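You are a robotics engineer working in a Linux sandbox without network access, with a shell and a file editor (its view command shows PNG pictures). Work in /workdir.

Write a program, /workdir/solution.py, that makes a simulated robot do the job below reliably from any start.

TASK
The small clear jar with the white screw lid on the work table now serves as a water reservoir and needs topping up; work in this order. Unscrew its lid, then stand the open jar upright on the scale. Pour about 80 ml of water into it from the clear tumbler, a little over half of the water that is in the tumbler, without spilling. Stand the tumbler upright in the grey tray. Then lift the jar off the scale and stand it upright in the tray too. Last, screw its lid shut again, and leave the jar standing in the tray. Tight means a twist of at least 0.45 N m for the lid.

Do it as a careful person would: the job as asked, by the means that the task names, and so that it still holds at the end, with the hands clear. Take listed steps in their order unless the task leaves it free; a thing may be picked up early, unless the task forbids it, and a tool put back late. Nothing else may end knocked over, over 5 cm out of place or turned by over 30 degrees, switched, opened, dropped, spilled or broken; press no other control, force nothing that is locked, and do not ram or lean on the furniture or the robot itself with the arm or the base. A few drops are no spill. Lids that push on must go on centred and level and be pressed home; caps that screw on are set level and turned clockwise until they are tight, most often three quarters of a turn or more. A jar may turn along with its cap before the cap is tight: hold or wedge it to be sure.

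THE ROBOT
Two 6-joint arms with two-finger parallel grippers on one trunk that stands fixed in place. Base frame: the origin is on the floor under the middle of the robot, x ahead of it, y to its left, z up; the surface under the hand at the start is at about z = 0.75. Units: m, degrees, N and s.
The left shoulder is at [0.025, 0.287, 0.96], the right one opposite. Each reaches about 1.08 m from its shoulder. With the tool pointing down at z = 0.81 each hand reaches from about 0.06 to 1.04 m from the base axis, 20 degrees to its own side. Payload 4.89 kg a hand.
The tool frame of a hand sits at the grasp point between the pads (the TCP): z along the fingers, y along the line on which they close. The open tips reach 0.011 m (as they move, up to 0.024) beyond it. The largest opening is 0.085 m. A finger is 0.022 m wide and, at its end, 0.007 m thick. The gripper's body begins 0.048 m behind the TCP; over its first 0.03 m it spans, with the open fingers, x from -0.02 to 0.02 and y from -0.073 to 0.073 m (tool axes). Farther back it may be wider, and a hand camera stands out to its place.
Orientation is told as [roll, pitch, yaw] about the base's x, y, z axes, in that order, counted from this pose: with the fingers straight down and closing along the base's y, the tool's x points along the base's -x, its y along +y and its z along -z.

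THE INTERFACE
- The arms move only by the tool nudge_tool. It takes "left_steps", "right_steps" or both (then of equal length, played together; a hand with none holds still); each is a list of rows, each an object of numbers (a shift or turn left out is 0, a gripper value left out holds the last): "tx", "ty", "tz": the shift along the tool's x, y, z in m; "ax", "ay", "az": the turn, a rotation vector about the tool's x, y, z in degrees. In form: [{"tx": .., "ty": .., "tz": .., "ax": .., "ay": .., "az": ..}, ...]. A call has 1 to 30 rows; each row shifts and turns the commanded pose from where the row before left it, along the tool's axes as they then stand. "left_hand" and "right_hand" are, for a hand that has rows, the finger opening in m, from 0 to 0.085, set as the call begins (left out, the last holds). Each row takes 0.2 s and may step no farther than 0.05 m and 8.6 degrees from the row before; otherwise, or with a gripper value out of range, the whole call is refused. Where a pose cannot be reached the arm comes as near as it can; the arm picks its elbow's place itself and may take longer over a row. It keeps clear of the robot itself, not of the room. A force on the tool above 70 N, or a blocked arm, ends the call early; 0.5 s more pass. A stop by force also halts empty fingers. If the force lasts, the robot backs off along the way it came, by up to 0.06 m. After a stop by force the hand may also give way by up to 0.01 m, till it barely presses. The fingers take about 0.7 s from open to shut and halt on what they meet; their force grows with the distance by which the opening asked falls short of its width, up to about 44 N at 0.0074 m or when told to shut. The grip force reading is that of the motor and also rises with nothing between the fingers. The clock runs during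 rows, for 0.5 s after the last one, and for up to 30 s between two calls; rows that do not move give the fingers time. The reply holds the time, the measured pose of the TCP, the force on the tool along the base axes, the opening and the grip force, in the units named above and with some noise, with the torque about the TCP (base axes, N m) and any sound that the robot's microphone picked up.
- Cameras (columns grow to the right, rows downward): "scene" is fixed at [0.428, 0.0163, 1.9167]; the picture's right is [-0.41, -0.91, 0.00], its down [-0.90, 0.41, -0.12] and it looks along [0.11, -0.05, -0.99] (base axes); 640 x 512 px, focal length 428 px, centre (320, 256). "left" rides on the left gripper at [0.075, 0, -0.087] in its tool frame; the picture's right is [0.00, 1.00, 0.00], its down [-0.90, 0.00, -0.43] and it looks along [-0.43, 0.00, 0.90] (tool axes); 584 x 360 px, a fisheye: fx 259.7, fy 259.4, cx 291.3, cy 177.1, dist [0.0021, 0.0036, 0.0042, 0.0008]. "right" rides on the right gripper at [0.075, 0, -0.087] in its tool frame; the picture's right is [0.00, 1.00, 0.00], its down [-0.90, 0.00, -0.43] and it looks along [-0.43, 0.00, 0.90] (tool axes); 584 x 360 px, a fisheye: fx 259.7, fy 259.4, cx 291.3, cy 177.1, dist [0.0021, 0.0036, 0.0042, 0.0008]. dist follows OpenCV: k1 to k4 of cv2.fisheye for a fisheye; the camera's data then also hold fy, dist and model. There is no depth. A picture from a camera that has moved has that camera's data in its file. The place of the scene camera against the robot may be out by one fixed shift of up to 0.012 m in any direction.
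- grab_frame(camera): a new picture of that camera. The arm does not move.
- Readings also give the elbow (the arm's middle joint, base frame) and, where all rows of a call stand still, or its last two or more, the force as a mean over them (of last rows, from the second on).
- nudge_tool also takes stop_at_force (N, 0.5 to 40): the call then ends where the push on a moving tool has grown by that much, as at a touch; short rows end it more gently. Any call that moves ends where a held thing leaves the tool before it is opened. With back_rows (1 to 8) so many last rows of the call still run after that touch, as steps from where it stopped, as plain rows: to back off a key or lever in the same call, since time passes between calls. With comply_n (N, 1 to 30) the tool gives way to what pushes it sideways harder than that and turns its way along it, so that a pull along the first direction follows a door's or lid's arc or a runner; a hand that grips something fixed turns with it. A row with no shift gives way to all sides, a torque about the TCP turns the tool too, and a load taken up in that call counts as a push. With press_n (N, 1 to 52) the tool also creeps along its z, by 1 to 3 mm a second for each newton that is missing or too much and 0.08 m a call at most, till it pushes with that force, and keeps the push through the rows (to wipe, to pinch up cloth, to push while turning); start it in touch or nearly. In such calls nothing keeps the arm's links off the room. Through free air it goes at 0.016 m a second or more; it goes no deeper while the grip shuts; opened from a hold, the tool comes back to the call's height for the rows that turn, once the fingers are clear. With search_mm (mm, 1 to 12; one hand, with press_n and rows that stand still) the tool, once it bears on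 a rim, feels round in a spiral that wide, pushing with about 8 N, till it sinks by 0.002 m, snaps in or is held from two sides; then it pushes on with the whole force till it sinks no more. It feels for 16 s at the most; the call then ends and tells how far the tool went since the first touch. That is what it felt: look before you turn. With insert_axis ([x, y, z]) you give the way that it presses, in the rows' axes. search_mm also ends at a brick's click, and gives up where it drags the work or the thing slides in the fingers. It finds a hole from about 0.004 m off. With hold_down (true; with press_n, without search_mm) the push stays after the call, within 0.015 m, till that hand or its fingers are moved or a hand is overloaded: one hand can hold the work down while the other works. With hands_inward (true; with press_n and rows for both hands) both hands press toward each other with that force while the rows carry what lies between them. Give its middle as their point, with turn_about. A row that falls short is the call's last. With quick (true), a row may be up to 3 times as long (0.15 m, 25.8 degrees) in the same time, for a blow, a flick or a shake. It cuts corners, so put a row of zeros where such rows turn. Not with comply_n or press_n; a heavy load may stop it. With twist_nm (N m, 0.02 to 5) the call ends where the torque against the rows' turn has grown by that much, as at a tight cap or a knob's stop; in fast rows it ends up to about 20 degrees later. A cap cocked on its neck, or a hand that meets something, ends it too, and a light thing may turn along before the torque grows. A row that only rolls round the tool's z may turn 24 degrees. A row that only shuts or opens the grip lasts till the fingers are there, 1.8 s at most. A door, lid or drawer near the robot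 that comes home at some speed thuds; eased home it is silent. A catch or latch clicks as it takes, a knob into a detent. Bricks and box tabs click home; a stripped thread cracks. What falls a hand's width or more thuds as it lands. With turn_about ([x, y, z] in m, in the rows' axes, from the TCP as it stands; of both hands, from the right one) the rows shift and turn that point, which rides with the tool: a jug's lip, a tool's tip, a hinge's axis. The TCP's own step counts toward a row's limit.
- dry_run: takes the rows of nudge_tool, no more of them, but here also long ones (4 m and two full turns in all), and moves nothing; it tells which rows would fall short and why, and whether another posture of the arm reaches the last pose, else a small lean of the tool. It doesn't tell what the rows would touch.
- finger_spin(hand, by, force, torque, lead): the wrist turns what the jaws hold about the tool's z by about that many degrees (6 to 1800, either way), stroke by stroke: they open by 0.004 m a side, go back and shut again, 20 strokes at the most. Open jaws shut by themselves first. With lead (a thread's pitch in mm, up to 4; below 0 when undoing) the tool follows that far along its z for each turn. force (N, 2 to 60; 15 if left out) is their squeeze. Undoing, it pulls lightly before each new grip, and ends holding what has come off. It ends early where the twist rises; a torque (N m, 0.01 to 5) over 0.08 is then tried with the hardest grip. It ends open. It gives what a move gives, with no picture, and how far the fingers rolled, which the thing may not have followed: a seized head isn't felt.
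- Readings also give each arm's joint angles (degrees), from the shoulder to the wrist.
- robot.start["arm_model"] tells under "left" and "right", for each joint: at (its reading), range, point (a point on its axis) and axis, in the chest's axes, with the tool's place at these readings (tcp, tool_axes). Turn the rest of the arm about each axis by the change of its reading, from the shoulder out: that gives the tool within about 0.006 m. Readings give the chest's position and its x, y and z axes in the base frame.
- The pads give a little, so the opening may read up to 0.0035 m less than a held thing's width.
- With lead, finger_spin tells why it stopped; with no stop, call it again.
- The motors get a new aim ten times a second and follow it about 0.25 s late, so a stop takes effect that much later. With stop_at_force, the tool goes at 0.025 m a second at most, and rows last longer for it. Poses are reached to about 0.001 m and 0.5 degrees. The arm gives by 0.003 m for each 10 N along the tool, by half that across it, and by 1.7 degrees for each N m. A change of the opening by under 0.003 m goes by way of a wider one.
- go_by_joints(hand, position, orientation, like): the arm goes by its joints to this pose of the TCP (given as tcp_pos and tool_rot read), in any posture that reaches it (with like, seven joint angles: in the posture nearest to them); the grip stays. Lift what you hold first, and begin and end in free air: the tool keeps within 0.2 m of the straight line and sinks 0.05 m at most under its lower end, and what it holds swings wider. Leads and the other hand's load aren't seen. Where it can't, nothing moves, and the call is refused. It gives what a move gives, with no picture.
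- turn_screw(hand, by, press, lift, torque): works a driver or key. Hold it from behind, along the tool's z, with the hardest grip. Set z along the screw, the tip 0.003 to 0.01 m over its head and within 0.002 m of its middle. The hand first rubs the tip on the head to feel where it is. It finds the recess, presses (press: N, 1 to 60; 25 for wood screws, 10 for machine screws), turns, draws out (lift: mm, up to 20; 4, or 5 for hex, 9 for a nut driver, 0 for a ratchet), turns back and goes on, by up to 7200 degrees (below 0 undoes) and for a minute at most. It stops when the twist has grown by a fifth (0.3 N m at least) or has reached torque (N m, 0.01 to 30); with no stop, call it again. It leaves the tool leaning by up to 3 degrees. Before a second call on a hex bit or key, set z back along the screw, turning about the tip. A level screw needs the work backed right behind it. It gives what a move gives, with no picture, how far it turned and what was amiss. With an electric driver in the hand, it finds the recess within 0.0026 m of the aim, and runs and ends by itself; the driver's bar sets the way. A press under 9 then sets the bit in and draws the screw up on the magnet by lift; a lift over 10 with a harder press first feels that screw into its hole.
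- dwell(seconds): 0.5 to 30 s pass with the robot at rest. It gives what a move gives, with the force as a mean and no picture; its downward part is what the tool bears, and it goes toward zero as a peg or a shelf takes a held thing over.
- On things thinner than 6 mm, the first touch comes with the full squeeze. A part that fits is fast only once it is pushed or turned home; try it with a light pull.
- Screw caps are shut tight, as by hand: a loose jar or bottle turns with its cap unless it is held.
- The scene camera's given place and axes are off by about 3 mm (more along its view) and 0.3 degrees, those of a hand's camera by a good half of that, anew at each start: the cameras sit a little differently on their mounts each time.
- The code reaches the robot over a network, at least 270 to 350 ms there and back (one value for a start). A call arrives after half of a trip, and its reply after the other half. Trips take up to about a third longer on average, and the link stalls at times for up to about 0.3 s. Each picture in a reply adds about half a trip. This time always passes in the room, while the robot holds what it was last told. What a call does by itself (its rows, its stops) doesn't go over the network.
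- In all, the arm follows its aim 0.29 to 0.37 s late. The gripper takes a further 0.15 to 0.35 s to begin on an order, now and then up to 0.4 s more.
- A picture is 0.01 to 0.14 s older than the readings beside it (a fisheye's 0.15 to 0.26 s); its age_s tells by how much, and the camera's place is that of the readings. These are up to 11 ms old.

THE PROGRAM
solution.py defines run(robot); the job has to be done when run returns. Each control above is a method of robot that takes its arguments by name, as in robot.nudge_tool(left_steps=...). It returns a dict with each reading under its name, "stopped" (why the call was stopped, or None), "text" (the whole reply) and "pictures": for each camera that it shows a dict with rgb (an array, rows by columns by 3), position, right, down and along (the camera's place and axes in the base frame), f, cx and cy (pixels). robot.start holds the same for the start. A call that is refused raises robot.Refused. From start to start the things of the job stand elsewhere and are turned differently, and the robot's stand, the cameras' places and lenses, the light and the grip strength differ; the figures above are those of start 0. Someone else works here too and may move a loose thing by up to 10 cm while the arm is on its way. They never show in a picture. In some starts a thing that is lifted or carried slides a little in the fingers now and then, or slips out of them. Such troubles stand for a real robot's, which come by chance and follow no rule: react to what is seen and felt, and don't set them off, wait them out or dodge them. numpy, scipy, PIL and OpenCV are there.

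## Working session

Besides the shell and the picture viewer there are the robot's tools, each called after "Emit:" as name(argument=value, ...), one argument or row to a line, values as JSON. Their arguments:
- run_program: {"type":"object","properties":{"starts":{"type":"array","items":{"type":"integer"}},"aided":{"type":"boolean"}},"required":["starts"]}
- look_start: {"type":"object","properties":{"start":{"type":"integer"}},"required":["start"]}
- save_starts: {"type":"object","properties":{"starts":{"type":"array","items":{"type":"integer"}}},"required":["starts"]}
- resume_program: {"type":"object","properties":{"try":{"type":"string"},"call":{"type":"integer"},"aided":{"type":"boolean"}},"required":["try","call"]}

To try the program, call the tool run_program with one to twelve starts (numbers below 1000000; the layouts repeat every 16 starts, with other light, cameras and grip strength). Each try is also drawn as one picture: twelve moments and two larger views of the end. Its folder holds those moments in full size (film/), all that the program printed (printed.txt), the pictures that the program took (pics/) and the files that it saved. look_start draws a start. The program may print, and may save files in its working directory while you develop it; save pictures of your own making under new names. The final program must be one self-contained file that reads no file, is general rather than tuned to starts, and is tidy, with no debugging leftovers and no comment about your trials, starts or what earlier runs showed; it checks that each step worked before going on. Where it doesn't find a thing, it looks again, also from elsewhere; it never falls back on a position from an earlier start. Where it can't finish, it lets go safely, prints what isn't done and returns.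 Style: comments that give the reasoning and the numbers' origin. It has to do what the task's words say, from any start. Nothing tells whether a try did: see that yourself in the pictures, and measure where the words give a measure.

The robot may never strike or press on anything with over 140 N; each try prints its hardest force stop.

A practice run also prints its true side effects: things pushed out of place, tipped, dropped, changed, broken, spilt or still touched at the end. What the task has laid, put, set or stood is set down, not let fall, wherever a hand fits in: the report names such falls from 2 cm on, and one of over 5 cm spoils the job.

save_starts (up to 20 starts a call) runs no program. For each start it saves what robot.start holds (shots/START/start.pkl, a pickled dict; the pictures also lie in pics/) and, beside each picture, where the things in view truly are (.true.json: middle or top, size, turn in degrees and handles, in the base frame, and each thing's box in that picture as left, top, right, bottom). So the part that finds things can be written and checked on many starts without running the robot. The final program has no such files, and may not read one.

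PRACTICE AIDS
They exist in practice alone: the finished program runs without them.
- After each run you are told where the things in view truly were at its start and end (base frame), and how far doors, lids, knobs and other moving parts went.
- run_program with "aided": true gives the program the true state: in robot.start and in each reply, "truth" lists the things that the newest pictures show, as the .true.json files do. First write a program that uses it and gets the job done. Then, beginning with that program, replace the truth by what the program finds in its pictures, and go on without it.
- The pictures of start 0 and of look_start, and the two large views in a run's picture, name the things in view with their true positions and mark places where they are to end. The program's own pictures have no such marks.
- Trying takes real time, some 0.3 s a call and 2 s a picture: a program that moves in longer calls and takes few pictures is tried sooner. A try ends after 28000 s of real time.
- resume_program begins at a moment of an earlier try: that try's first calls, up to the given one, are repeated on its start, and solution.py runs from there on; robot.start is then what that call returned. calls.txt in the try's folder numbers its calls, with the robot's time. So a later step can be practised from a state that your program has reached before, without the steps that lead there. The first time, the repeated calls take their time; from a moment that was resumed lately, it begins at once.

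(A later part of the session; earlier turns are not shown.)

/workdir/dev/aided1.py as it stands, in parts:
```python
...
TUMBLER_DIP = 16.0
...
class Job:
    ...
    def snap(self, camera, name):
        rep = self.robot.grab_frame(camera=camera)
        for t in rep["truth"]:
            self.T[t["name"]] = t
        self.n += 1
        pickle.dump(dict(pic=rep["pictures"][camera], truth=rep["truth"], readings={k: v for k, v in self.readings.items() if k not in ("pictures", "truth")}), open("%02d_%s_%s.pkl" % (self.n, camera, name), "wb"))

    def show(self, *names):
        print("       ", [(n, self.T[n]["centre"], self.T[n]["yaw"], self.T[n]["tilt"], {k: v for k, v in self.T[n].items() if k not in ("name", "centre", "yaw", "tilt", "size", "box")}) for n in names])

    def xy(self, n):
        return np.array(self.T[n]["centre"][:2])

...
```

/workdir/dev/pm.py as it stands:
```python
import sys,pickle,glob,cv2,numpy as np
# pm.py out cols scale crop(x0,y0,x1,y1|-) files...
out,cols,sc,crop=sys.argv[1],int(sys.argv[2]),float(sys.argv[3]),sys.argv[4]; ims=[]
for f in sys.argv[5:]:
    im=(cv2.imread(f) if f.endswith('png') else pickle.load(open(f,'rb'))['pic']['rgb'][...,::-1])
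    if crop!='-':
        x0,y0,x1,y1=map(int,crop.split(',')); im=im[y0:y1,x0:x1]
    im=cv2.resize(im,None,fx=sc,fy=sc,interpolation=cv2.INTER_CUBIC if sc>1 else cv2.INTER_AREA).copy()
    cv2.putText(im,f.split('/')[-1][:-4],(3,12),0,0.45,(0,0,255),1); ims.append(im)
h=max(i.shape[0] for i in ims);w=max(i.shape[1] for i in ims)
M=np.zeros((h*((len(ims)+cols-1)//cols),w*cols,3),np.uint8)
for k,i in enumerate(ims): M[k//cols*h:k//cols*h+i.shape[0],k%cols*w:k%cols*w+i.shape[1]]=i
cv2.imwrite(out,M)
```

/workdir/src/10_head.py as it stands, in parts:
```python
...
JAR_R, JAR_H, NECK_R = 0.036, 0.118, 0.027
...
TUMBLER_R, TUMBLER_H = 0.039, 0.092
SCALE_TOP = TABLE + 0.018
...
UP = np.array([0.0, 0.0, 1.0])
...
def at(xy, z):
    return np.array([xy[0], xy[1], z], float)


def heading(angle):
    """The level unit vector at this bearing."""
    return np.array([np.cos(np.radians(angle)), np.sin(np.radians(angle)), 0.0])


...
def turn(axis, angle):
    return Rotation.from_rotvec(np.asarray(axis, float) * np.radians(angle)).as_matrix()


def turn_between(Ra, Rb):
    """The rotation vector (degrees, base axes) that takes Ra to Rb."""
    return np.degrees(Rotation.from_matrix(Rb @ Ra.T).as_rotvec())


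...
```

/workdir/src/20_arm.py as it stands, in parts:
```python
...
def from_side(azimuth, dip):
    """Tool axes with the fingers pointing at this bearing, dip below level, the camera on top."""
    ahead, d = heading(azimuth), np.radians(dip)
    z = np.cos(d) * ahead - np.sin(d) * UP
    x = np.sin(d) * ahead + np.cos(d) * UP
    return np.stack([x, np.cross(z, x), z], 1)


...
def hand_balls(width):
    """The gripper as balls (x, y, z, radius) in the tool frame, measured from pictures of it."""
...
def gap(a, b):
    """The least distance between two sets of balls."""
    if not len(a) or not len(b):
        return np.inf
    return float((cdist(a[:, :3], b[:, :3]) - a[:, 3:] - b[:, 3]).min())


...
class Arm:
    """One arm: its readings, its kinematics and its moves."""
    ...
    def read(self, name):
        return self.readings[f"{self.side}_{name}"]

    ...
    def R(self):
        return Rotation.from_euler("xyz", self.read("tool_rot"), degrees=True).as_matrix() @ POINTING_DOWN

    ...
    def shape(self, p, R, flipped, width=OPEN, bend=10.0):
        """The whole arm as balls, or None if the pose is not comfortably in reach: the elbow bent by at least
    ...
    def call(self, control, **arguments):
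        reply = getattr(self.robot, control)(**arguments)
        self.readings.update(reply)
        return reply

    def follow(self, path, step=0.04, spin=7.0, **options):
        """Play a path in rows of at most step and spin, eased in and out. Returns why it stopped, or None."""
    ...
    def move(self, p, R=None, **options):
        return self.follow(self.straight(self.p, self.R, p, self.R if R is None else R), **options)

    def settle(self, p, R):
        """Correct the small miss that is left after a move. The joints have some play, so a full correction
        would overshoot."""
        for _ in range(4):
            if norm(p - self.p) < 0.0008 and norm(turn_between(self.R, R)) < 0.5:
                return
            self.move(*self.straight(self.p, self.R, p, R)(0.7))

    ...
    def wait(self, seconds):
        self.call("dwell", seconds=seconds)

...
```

```bash
cd /workdir; sed -n 95,125p runs/006_start0/calls.txt | cut -c1-200; ls runs/006_start0
```

```text
95 196.5 s grab_frame
96 199.2 s nudge_tool
97 199.5 s grab_frame
98 202.0 s nudge_tool
99 205.8 s nudge_tool
100 208.0 s nudge_tool
101 208.4 s grab_frame
102 213.2 s nudge_tool
103 214.9 s nudge_tool
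104 215.2 s grab_frame
105 219.1 s nudge_tool
106 219.6 s grab_frame
107 220.1 s grab_frame
108 222.1 s nudge_tool
109 222.4 s grab_frame
110 224.4 s dwell
111 224.7 s grab_frame
112 226.8 s nudge_tool
113 227.1 s grab_frame
114 229.1 s dwell
115 229.4 s grab_frame
116 231.6 s nudge_tool
117 232.0 s grab_frame
118 234.0 s dwell
119 234.4 s grab_frame
120 236.5 s nudge_tool
121 236.8 s grab_frame
122 238.9 s dwell
123 239.3 s grab_frame
124 241.5 s nudge_tool
125 241.8 s grab_frame
01_scene_survey.pkl
02_right_jar_hover.pkl
03_right_jar_pre.pkl
04_right_jar_open.pkl
05_right_jar_held.pkl
06_right_jar_carried.pkl
07_right_jar_down.pkl
08_left_lid_hover.pkl
09_left_lid_open.pkl
10_right_lid_open.pkl
11_right_stroke.pkl
12_right_stroke_open.pkl
13_right_stroke.pkl
14_right_stroke_open.pkl
15_right_stroke.pkl
16_right_lid_off.pkl
17_left_lid_off.pkl
18_right_jar_open_top.pkl
19_left_jar_open_top.pkl
20_right_over_scale.pkl
21_right_released.pkl
22_right_backed.pkl
23_left_lid_carried.pkl
24_left_lid_lying.pkl
25_scene_survey2.pkl
26_left_tum_hover.pkl
27_left_tum_pre.pkl
28_left_tum_open.pkl
29_left_tum_held.pkl
30_left_beside.pkl
31_right_display.pkl
32_left_tilt40.pkl
33_right_tilt40.pkl
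34_right_tilt42.pkl
35_right_tilt42b.pkl
36_right_tilt44.pkl
37_right_tilt44b.pkl
38_right_tilt46.pkl
39_right_tilt46b.pkl
40_right_tilt48.pkl
41_right_tilt48b.pkl
42_right_tilt50.pkl
43_right_tilt50b.pkl
44_right_tilt52.pkl
45_right_tilt52b.pkl
46_right_tilt54.pkl
47_right_tilt54b.pkl
48_right_tilt56.pkl
49_right_tilt56b.pkl
50_left_tilt56.pkl
51_right_tilt58.pkl
52_right_tilt58b.pkl
53_right_tilt60.pkl
54_right_tilt60b.pkl
55_right_tilt62.pkl
56_right_tilt62b.pkl
57_right_tilt64.pkl
58_right_tilt64b.pkl
59_left_tilt64.pkl
60_right_tilt66.pkl
61_right_tilt66b.pkl
62_right_poured.pkl
63_left_over_tray.pkl
64_left_tum_in_tray.pkl
65_scene_survey3.pkl
66_right_jar2_pre.pkl
67_right_jar_over_tray.pkl
68_right_jar_in_tray.pkl
69_left_lid2_hover.pkl
70_left_lid2_held.pkl
71_right_jar_hold.pkl
calls.txt
film
film.png
pics
printed.txt
solution.py
```

```bash
cd /workdir; python3 dev/pm.py dev/m0.png 3 1.0 - runs/007_start0/0[13579]_left*.pkl runs/007_start0/1[13]_left*.pkl runs/006_start0/30_left_beside.pkl runs/006_start0/32_left_tilt40.pkl
```

```text
(no output)
```

View /workdir/dev/m0.png

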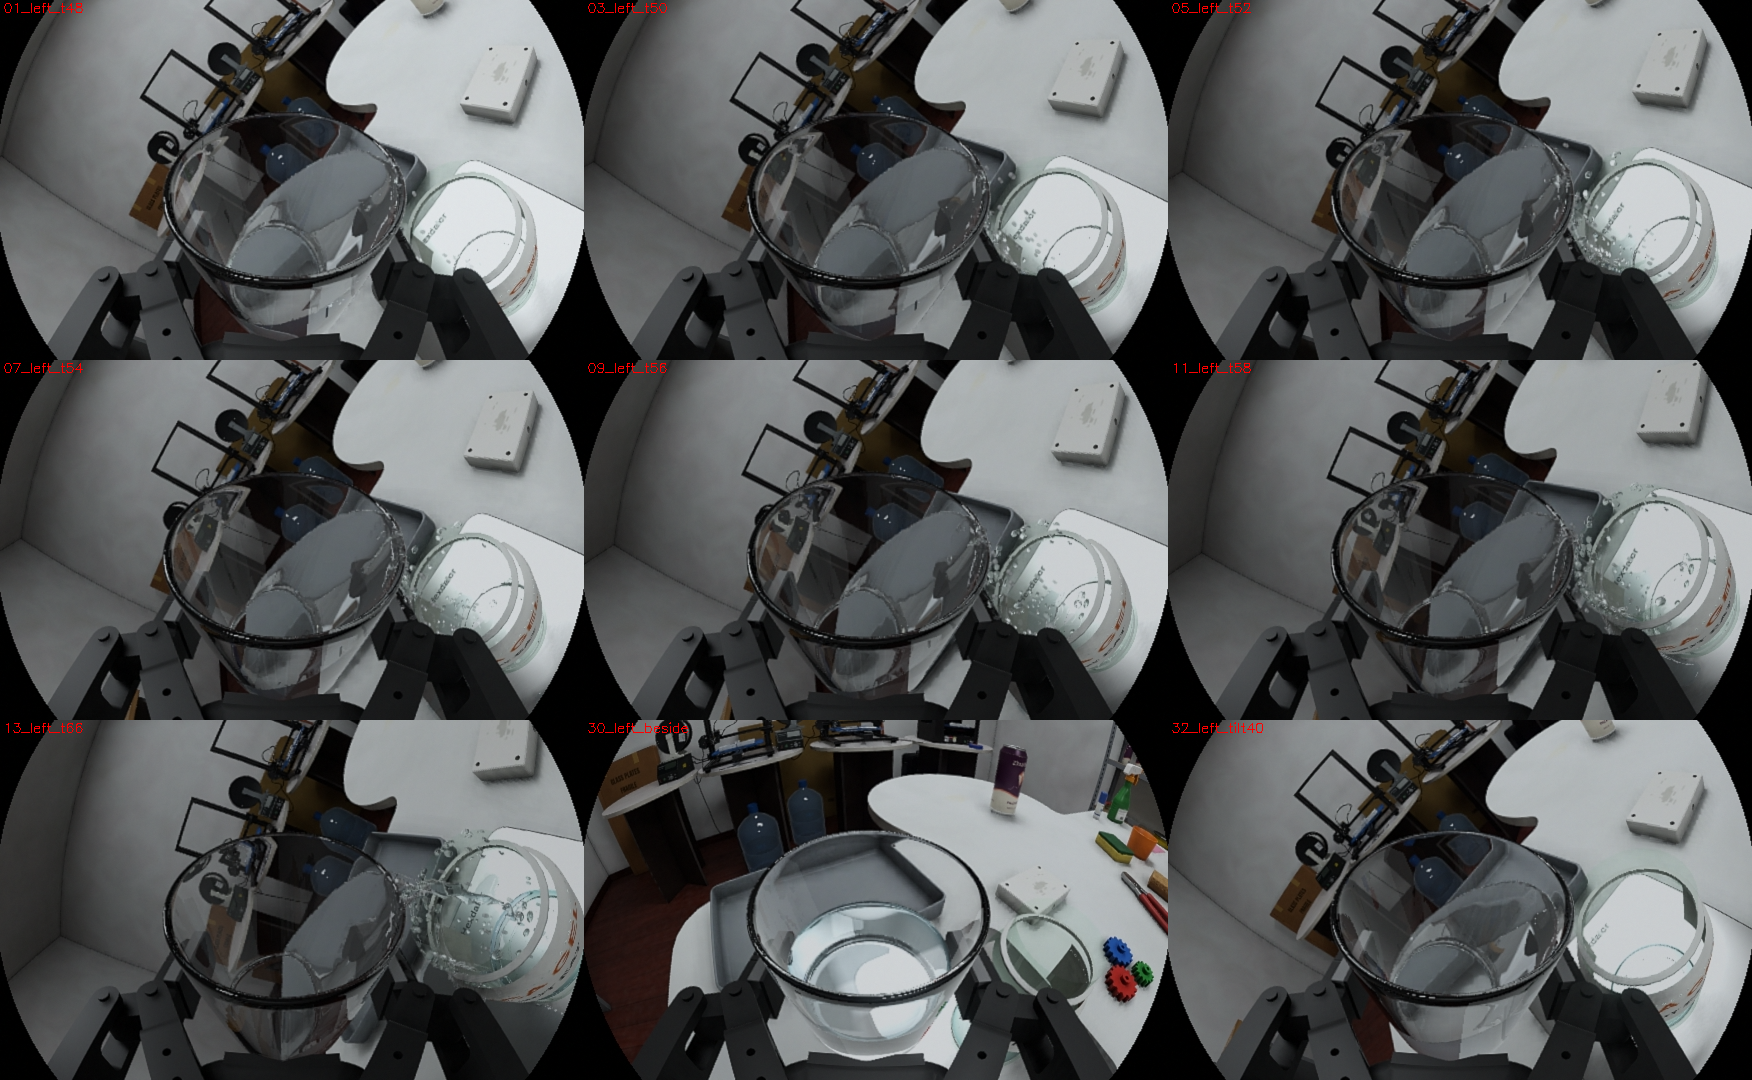

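```bash
cd /workdir; cat > dev/clr.py <<'E'
exec(open('src/10_head.py').read()); exec(open('src/20_arm.py').read())
# least lip height over the mouth for tilt/off/side angle
def ringpts(r,z,n=48): return np.array([r*heading(a)+z*UP for a in np.linspace(0,360,n,endpoint=False)])
jar=np.vstack([ringpts(0.0275,0),ringpts(0.029,-0.014),ringpts(0.036,-0.026),ringpts(0.036,-0.04),ringpts(0.036,-0.055),ringpts(0.036,-0.07)])
L=Arm(None,{},'left')
for zg in (0.052,):
 for side in (90,60,45,30):
  print('side',side)
  for off in (0,0.005,0.01):
    row=[]
    for tilt in (40,44,48,52,56,60,64):
        az=0;Rg=from_side(az,16);toward=heading(az-side);axis=np.cross(UP,toward)
        rim=(0.003*heading(az)+(0.092-zg)*UP); lip=(rim+toward*0.039)@Rg
        Rp=turn(axis,tilt)@Rg
        for h in np.arange(0,0.08,0.001):
            p=toward*off+h*UP-Rp@lip
            hb=hand_balls(0.076);hb[:,:3]=p+hb[:,:3]@Rp.T
            g=gap(hb,np.c_[jar,np.zeros(len(jar))])
            loc=((jar-p)@Rp)@Rg.T-rim   # upright frame
            rr=np.hypot(loc[:,0],loc[:,1])-(0.039+loc[:,2]*0.003/0.092); d=np.maximum(rr,np.maximum(loc[:,2],-0.092-loc[:,2]))
            if min(g,d.min())>0.003: break
        row.append(round(h*1000))
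    print('  off',off,row)
E
python3 dev/clr.py
```

```text
side 90
  off 0 [48, 47, 45, 44, 42, 40, 37]
  off 0.005 [48, 48, 46, 45, 44, 42, 40]
  off 0.01 [48, 48, 47, 46, 45, 43, 41]
side 60
  off 0 [41, 38, 34, 30, 25, 19, 16]
  off 0.005 [43, 40, 37, 34, 31, 27, 23]
  off 0.01 [47, 41, 39, 36, 33, 30, 27]
side 45
  off 0 [36, 31, 28, 24, 21, 19, 16]
  off 0.005 [41, 36, 32, 28, 24, 21, 18]
  off 0.01 [47, 41, 36, 32, 28, 24, 21]
side 30
  off 0 [36, 31, 28, 24, 21, 19, 16]
  off 0.005 [41, 36, 32, 28, 24, 21, 18]
  off 0.01 [47, 41, 36, 32, 28, 24, 21]
```

```bash
cd /workdir; cat > dev/clr2.py <<'E'
exec(open('src/10_head.py').read()); exec(open('src/20_arm.py').read())
L=Arm(None,{},'left');R=Arm(None,{},'right')
for side in (90,60,50,40,0):
  print('side',side)
  for px,py in ((0.678,0.01),(0.678,0.11),(0.778,0.01),(0.778,0.11),(0.728,0.06)):
    disp=np.array([px-0.104,py]); rs=R.shape(at(disp,0.815)-0.04*heading(50),from_side(50,20),True)
    ok=[]
    for az in range(-120,60,5):
        Rg=from_side(az,16);toward=heading(az-side);axis=np.cross(UP,toward)
        rim=(0.003*heading(az)+(0.092-0.052)*UP); lip=(rim+toward*0.039)@Rg
        good=True
        for tilt,off,h in ((0,-0.05,0.03),(20,-0.03,0.04),(44,0.005,0.04),(55,0.005,0.03),(70,0.005,0.025)):
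            Rp=turn(axis,tilt)@Rg
            p=np.array([px,py,0.886+h])+toward*off-Rp@lip
            s=L.shape(p,Rp,True,0.076)
            if s is None or (rs is not None and gap(s,rs)<0.015): good=False;break
        if good: ok.append(az)
    print('  ',px,py,rs is not None,[(r[0],r[-1]) for r in np.split(np.array(ok),np.where(np.diff(ok)>5)[0]+1) if len(r)])
E
python3 dev/clr2.py | sed 's/np.int64//g'
```

```text
side 90
   0.678 0.01 True [((-75), (0))]
   0.678 0.11 True [((-65), (0))]
   0.778 0.01 True [((-70), (0))]
   0.778 0.11 True [((-65), (0))]
   0.728 0.06 True [((-70), (0))]
side 60
   0.678 0.01 True [((-70), (0))]
   0.678 0.11 True [((-60), (10))]
   0.778 0.01 True [((-70), (-5))]
   0.778 0.11 True [((-65), (10))]
   0.728 0.06 True [((-65), (5))]
side 50
   0.678 0.01 True [((-70), (-10))]
   0.678 0.11 True [((-60), (5))]
   0.778 0.01 True [((-70), (-20))]
   0.778 0.11 True [((-60), (-5))]
   0.728 0.06 True [((-65), (-5))]
side 40
   0.678 0.01 True [((-70), (-25))]
   0.678 0.11 True [((-60), (-10))]
   0.778 0.01 True [((-70), (-40))]
   0.778 0.11 True [((-60), (-20))]
   0.728 0.06 True [((-65), (-20))]
side 0
   0.678 0.01 True []
   0.678 0.11 True [((-115), (-110))]
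   0.778 0.01 True []
   0.778 0.11 True []
   0.728 0.06 True []
```

```bash
cd /workdir; cat > dev/pour_common.py <<'E'
def setup(robot, az=-35.0, side=50.0):
    j = Job(robot); L = j.left
    j.snap("left", "start"); j.show("silica gel jar", "tumbler")
    Rg = from_side(az, TUMBLER_DIP); toward = heading(az - side); axis = np.cross(UP, toward)
    mouth = at(j.xy("silica gel jar"), SCALE_TOP + JAR_H)
    rim_in_tool = (np.array(j.T["tumbler"]["centre"]) + 0.046 * UP - L.p) @ L.R
    print(rim_in_tool @ Rg.T)
    lip_in_tool = rim_in_tool + (toward * TUMBLER_R) @ Rg
    def pose(tilt, off, h):
        Rp = turn(axis, tilt) @ Rg
        return mouth + toward * off + UP * h - Rp @ lip_in_tool, Rp
    def rows(poses):
        return [dict(zip(("tx", "ty", "tz", "ax", "ay", "az"), map(float, np.r_[Ra.T @ (pb - pa), Ra.T @ turn_between(Ra, Rb)]))) for (pa, Ra), (pb, Rb) in zip(poses, poses[1:])]
    def play(keys):
        L.call("nudge_tool", left_steps=rows([(L.p, L.R)] + [pose(*k) for k in keys]))
    return j, L, pose, play
def height(t, off):
    return 0.006 + (0.0275 + off) / np.tan(np.radians(t))
E
cat > dev/pour2.py <<'E'
def run(robot):
    j, L, pose, play = setup(robot)
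    off = 0.003
    L.move(*pose(0, -0.055, 0.05), step=0.02, spin=5)
    L.follow(lambda s: pose(43 * s, -0.055 + (0.055 + off) * s ** 1.5, 0.05 - (0.05 - height(43, off)) * s ** 3), step=0.01, spin=5)
    L.settle(*pose(43, off, height(43, off)))
    j.snap("left", "t43"); j.show("silica gel jar", "tumbler")
    play([(t, off, height(t, off)) for t in (46, 50, 54, 58, 61, 63)])
    j.snap("left", "t63"); j.snap("right", "t63"); j.snap("left", "t63b"); j.snap("right", "t63b")
    play([(t, off, height(t, off)) for t in (60, 55, 50, 47)])
    j.snap("right", "back"); L.wait(1); j.snap("right", "end"); j.snap("left", "end"); j.show("silica gel jar", "tumbler")
E
cat src/10_head.py src/20_arm.py dev/aided1.py dev/pour_common.py dev/pour2.py > solution.py
```

```text
(no output)
```

Emit:
resume_program(
  try="006_start0",
  call=104,
  aided=true,
)

```text
start 0: the program ran to its end; ended at 231 s after 17 calls; force stops 0; side effects: glass tipped; glass is still touched; picture: runs/008_start0/film.png
truly, at the start (base frame, m): silica gel jar middle [0.506, -0.427, 0.809], turned 172.0 degrees; kitchen scale pan top [0.728, 0.06, 0.768], turned -90.0 degrees; tumbler middle [0.385, 0.084, 0.796], turned 74.0 degrees; print tray top [0.937, 0.137, 0.753], turned -86.0 degrees; lid middle [0.506, -0.427, 0.864], turned 172.0 degrees; kitchen scale tare button middle [0.624, 0.005, 0.769], slid to -0.0 (shut 0.0, open 0.002); kitchen scale middle [0.71, 0.06, 0.759], turned -90.0 degrees; hex key middle [0.7, 0.26, 0.752], turned -10.0 degrees; pliers middle [0.688, -0.407, 0.758], turned -20.0 degrees; sanding block middle [0.66, -0.52, 0.765], turned 5.0 degrees; printed gear middle [0.64, -0.182, 0.759], turned -56.0 degrees
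truly, at the end (base frame, m): silica gel jar middle [0.727, 0.062, 0.827], turned -123.0 degrees; kitchen scale pan top [0.728, 0.06, 0.768], turned -90.0 degrees; tumbler middle [0.723, 0.12, 0.917], turned 38.0 degrees; print tray top [0.937, 0.137, 0.753], turned -86.0 degrees; kitchen scale tare button middle [0.624, 0.005, 0.769], slid to -0.0 (shut 0.0, open 0.002); kitchen scale middle [0.71, 0.06, 0.759], turned -90.0 degrees; printed gear middle [0.66, -0.13, 0.759], turned -90.0 degrees; hex key middle [0.7, 0.26, 0.752], turned -10.0 degrees; printed gear middle [0.64, -0.182, 0.759], turned -56.0 degrees; printed gear middle [0.688, -0.175, 0.759], turned -73.0 degrees; printed block middle [0.835, -0.14, 0.761], turned -86.0 degrees; pliers middle [0.688, -0.407, 0.758], turned -20.0 degrees
truly, parts that move: kitchen scale tare button slides from 0 (shut) to 2 (open) mm: -0 at the start, -0 to -0 on the way, -0 at the end
        [('silica gel jar', [0.727, 0.062, 0.827], -123.0, 0, {'foot_top_z': [0.768, 0.886]}), ('tumbler', [0.767, 0.146, 0.869], 59.0, 0, {'foot_top_z': [0.822, 0.915]})]
[ 0.00201271 -0.00205279  0.04182075]
        [('silica gel jar', [0.727, 0.062, 0.827], -123.0, 0, {'foot_top_z': [0.768, 0.886]}), ('tumbler', [0.723, 0.119, 0.917], 41.0, 43, {'foot_top_z': [0.846, 0.989]})]
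        [('silica gel jar', [0.727, 0.062, 0.827], -123.0, 0, {'foot_top_z': [0.768, 0.886]}), ('tumbler', [0.723, 0.12, 0.917], 38.0, 47, {'foot_top_z': [0.845, 0.989]})]
```

```bash
cd /workdir; python3 dev/pm.py dev/m0.png 3 1.0 - runs/008_start0/0[2-9]*.pkl; cat runs/008_start0/calls.txt | tail -18
```

```text
104 209.9 s grab_frame
105 210.5 s grab_frame
106 212.8 s nudge_tool
107 216.0 s nudge_tool
108 217.6 s nudge_tool
109 219.3 s nudge_tool
110 220.9 s nudge_tool
111 221.2 s grab_frame
112 223.6 s nudge_tool
113 223.9 s grab_frame
114 224.5 s grab_frame
115 225.0 s grab_frame
116 225.5 s grab_frame
117 227.5 s nudge_tool
118 227.8 s grab_frame
119 229.8 s dwell
120 230.2 s grab_frame
121 230.7 s grab_frame
```

View /workdir/dev/m0.png

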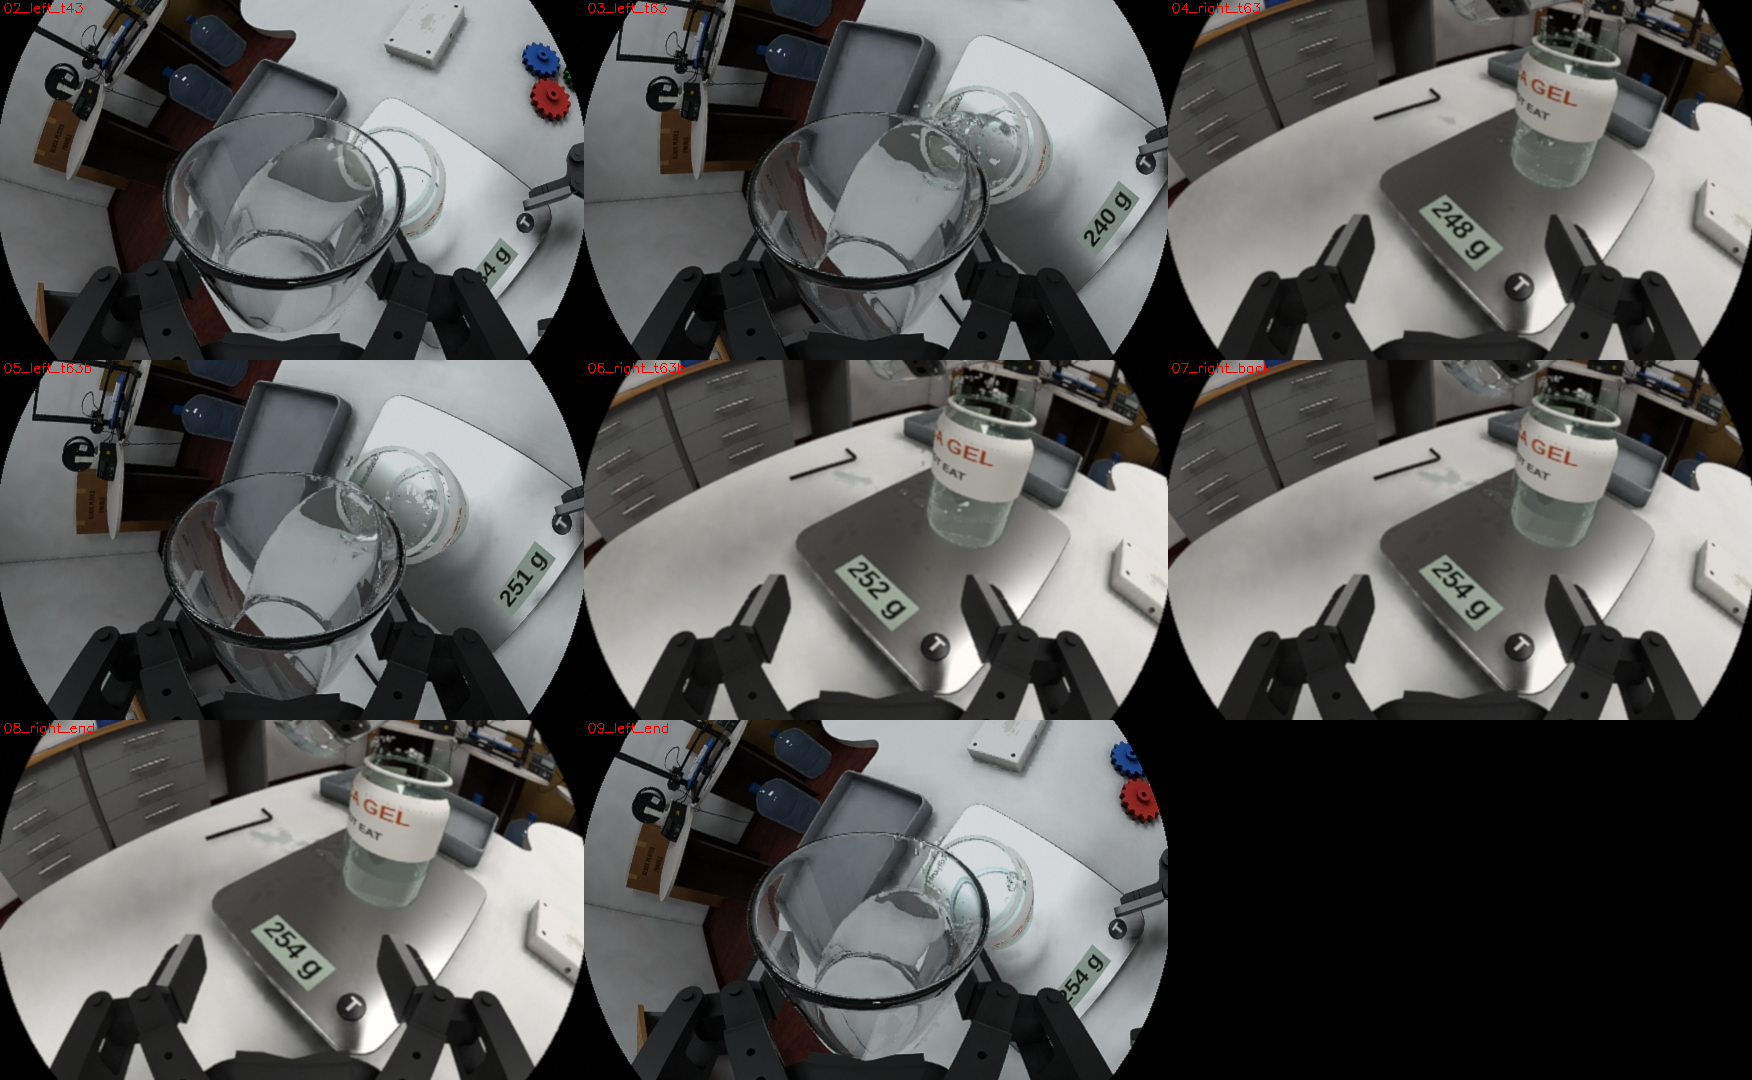

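```bash
cd /workdir; python3 dev/pm.py dev/m0.png 2 3.0 150,0,480,200 runs/008_start0/0[4678]*.pkl; python3 dev/pm.py dev/m1.png 2 4.0 280,60,500,240 runs/008_start0/0[2359]*.pkl
```

```text
(no output)
```

View /workdir/dev/m0.png

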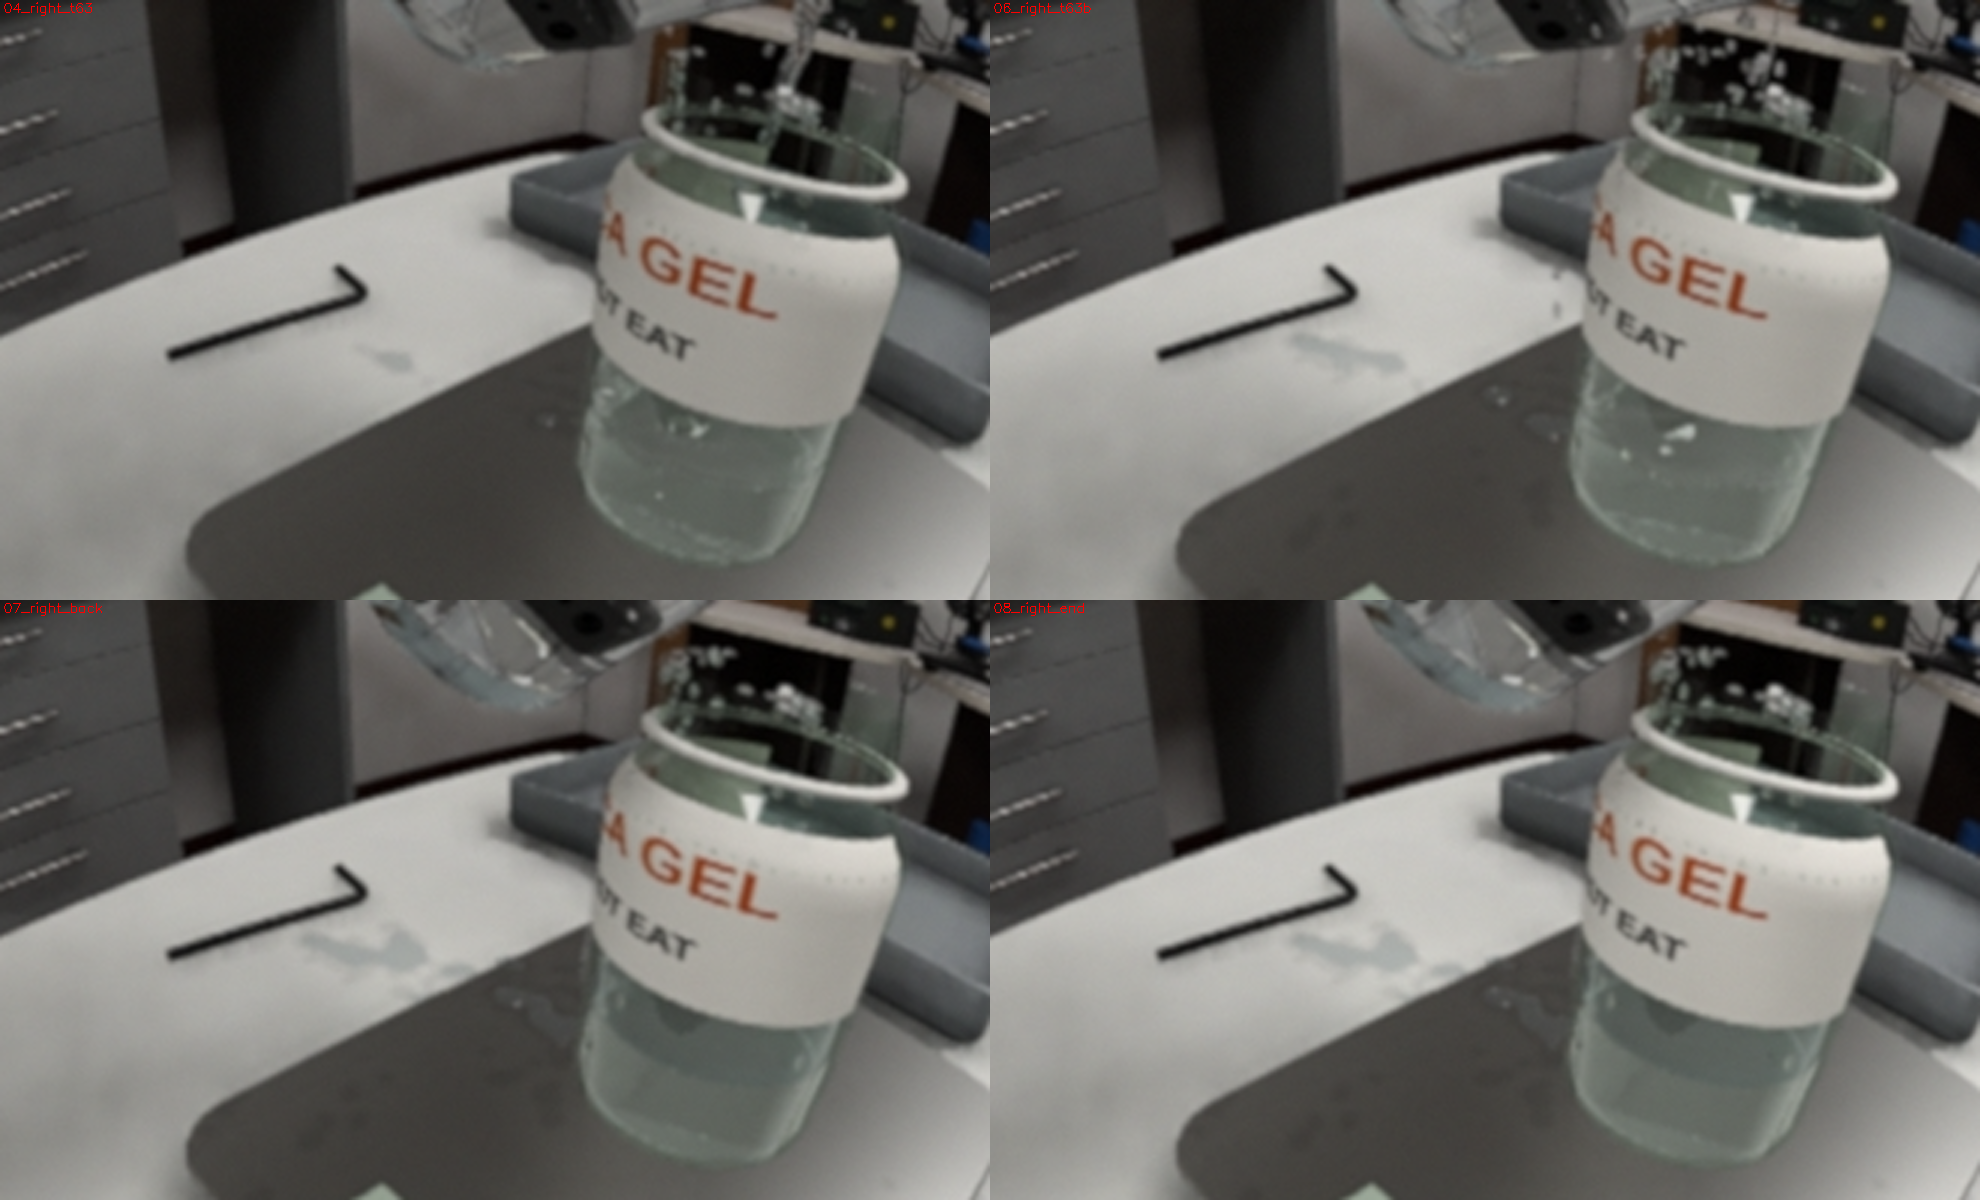

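View /workdir/dev/m1.png

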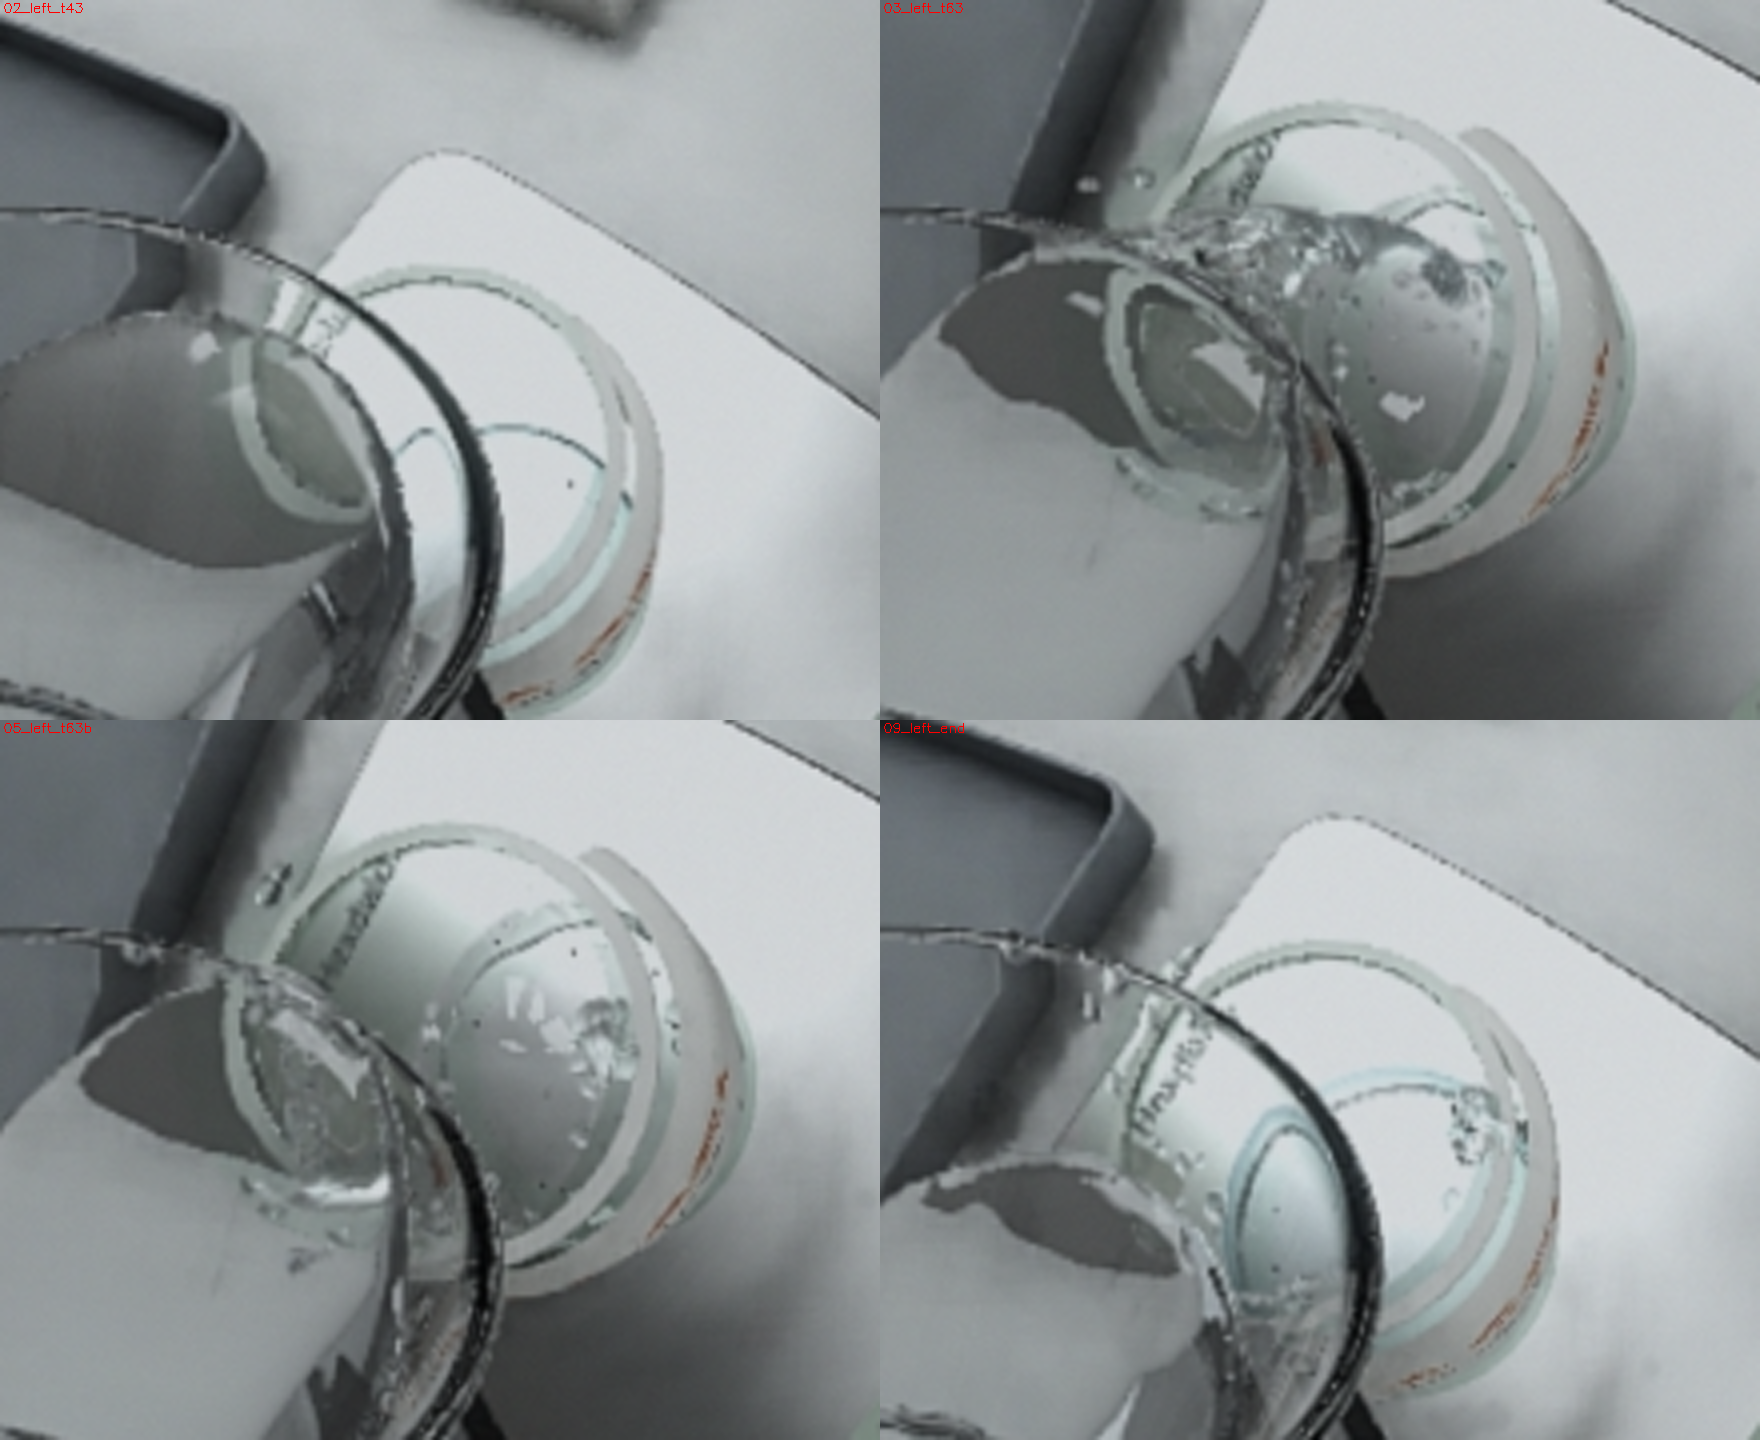

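```bash
cd /workdir; cat > dev/pour2.py <<'E'
def run(robot):
    j, L, pose, play = setup(robot)
    off = 0.002
    L.move(*pose(0, -0.055, 0.05), step=0.02, spin=5)
    L.follow(lambda s: pose(42 * s, -0.055 + (0.055 + off) * s ** 1.5, 0.05 - (0.05 - height(42, off)) * s ** 3), step=0.01, spin=5)
    print(L.p - pose(42, off, height(42, off))[0], turn_between(L.R, pose(42, off, height(42, off))[1]))
    play([(t, off, height(t, off)) for t in (45, 51, 58, 64, 67.5, 67.5, 67.5, 67.5, 67.5, 62, 54, 47, 44)])
    j.snap("right", "back"); L.wait(1); j.snap("right", "end"); j.show("silica gel jar")
E
cat src/10_head.py src/20_arm.py dev/aided1.py dev/pour_common.py dev/pour2.py > solution.py
```

```text
(no output)
```

Emit:
resume_program(
  try="006_start0",
  call=104,
  aided=true,
)

```text
start 0: the program ran to its end; ended at 223 s after 7 calls; force stops 0; side effects: glass tipped; glass is still touched; picture: runs/009_start0/film.png
truly, at the start (base frame, m): silica gel jar middle [0.506, -0.427, 0.809], turned 172.0 degrees; kitchen scale pan top [0.728, 0.06, 0.768], turned -90.0 degrees; tumbler middle [0.385, 0.084, 0.796], turned 74.0 degrees; print tray top [0.937, 0.137, 0.753], turned -86.0 degrees; lid middle [0.506, -0.427, 0.864], turned 172.0 degrees; kitchen scale tare button middle [0.624, 0.005, 0.769], slid to -0.0 (shut 0.0, open 0.002); kitchen scale middle [0.71, 0.06, 0.759], turned -90.0 degrees; hex key middle [0.7, 0.26, 0.752], turned -10.0 degrees; pliers middle [0.688, -0.407, 0.758], turned -20.0 degrees; sanding block middle [0.66, -0.52, 0.765], turned 5.0 degrees; printed gear middle [0.64, -0.182, 0.759], turned -56.0 degrees
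truly, at the end (base frame, m): silica gel jar middle [0.727, 0.062, 0.827], turned -123.0 degrees; kitchen scale pan top [0.728, 0.06, 0.768], turned -90.0 degrees; tumbler middle [0.723, 0.12, 0.916], turned 38.0 degrees; print tray top [0.937, 0.137, 0.753], turned -86.0 degrees; kitchen scale tare button middle [0.624, 0.005, 0.769], slid to -0.0 (shut 0.0, open 0.002); kitchen scale middle [0.71, 0.06, 0.759], turned -90.0 degrees; printed gear middle [0.66, -0.13, 0.759], turned -90.0 degrees; hex key middle [0.7, 0.26, 0.752], turned -10.0 degrees; printed gear middle [0.64, -0.182, 0.759], turned -56.0 degrees; printed gear middle [0.688, -0.175, 0.759], turned -73.0 degrees; printed block middle [0.835, -0.14, 0.761], turned -86.0 degrees; pliers middle [0.688, -0.407, 0.758], turned -20.0 degrees
truly, parts that move: kitchen scale tare button slides from 0 (shut) to 2 (open) mm: -0 at the start, -0 to -0 on the way, -0 at the end
        [('silica gel jar', [0.727, 0.062, 0.827], -123.0, 0, {'foot_top_z': [0.768, 0.886]}), ('tumbler', [0.767, 0.146, 0.869], 59.0, 0, {'foot_top_z': [0.822, 0.915]})]
[ 0.00201271 -0.00205279  0.04182075]
[-0.00084638 -0.00114167  0.00113397] [ 0.05537499  0.22566904 -0.2003988 ]
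        [('silica gel jar', [0.727, 0.062, 0.827], -123.0, 0, {'foot_top_z': [0.768, 0.886]})]
```

```bash
cd /workdir; python3 dev/pm.py dev/m0.png 2 2.5 150,0,480,300 runs/009_start0/0[23]*.pkl
```

```text
(no output)
```

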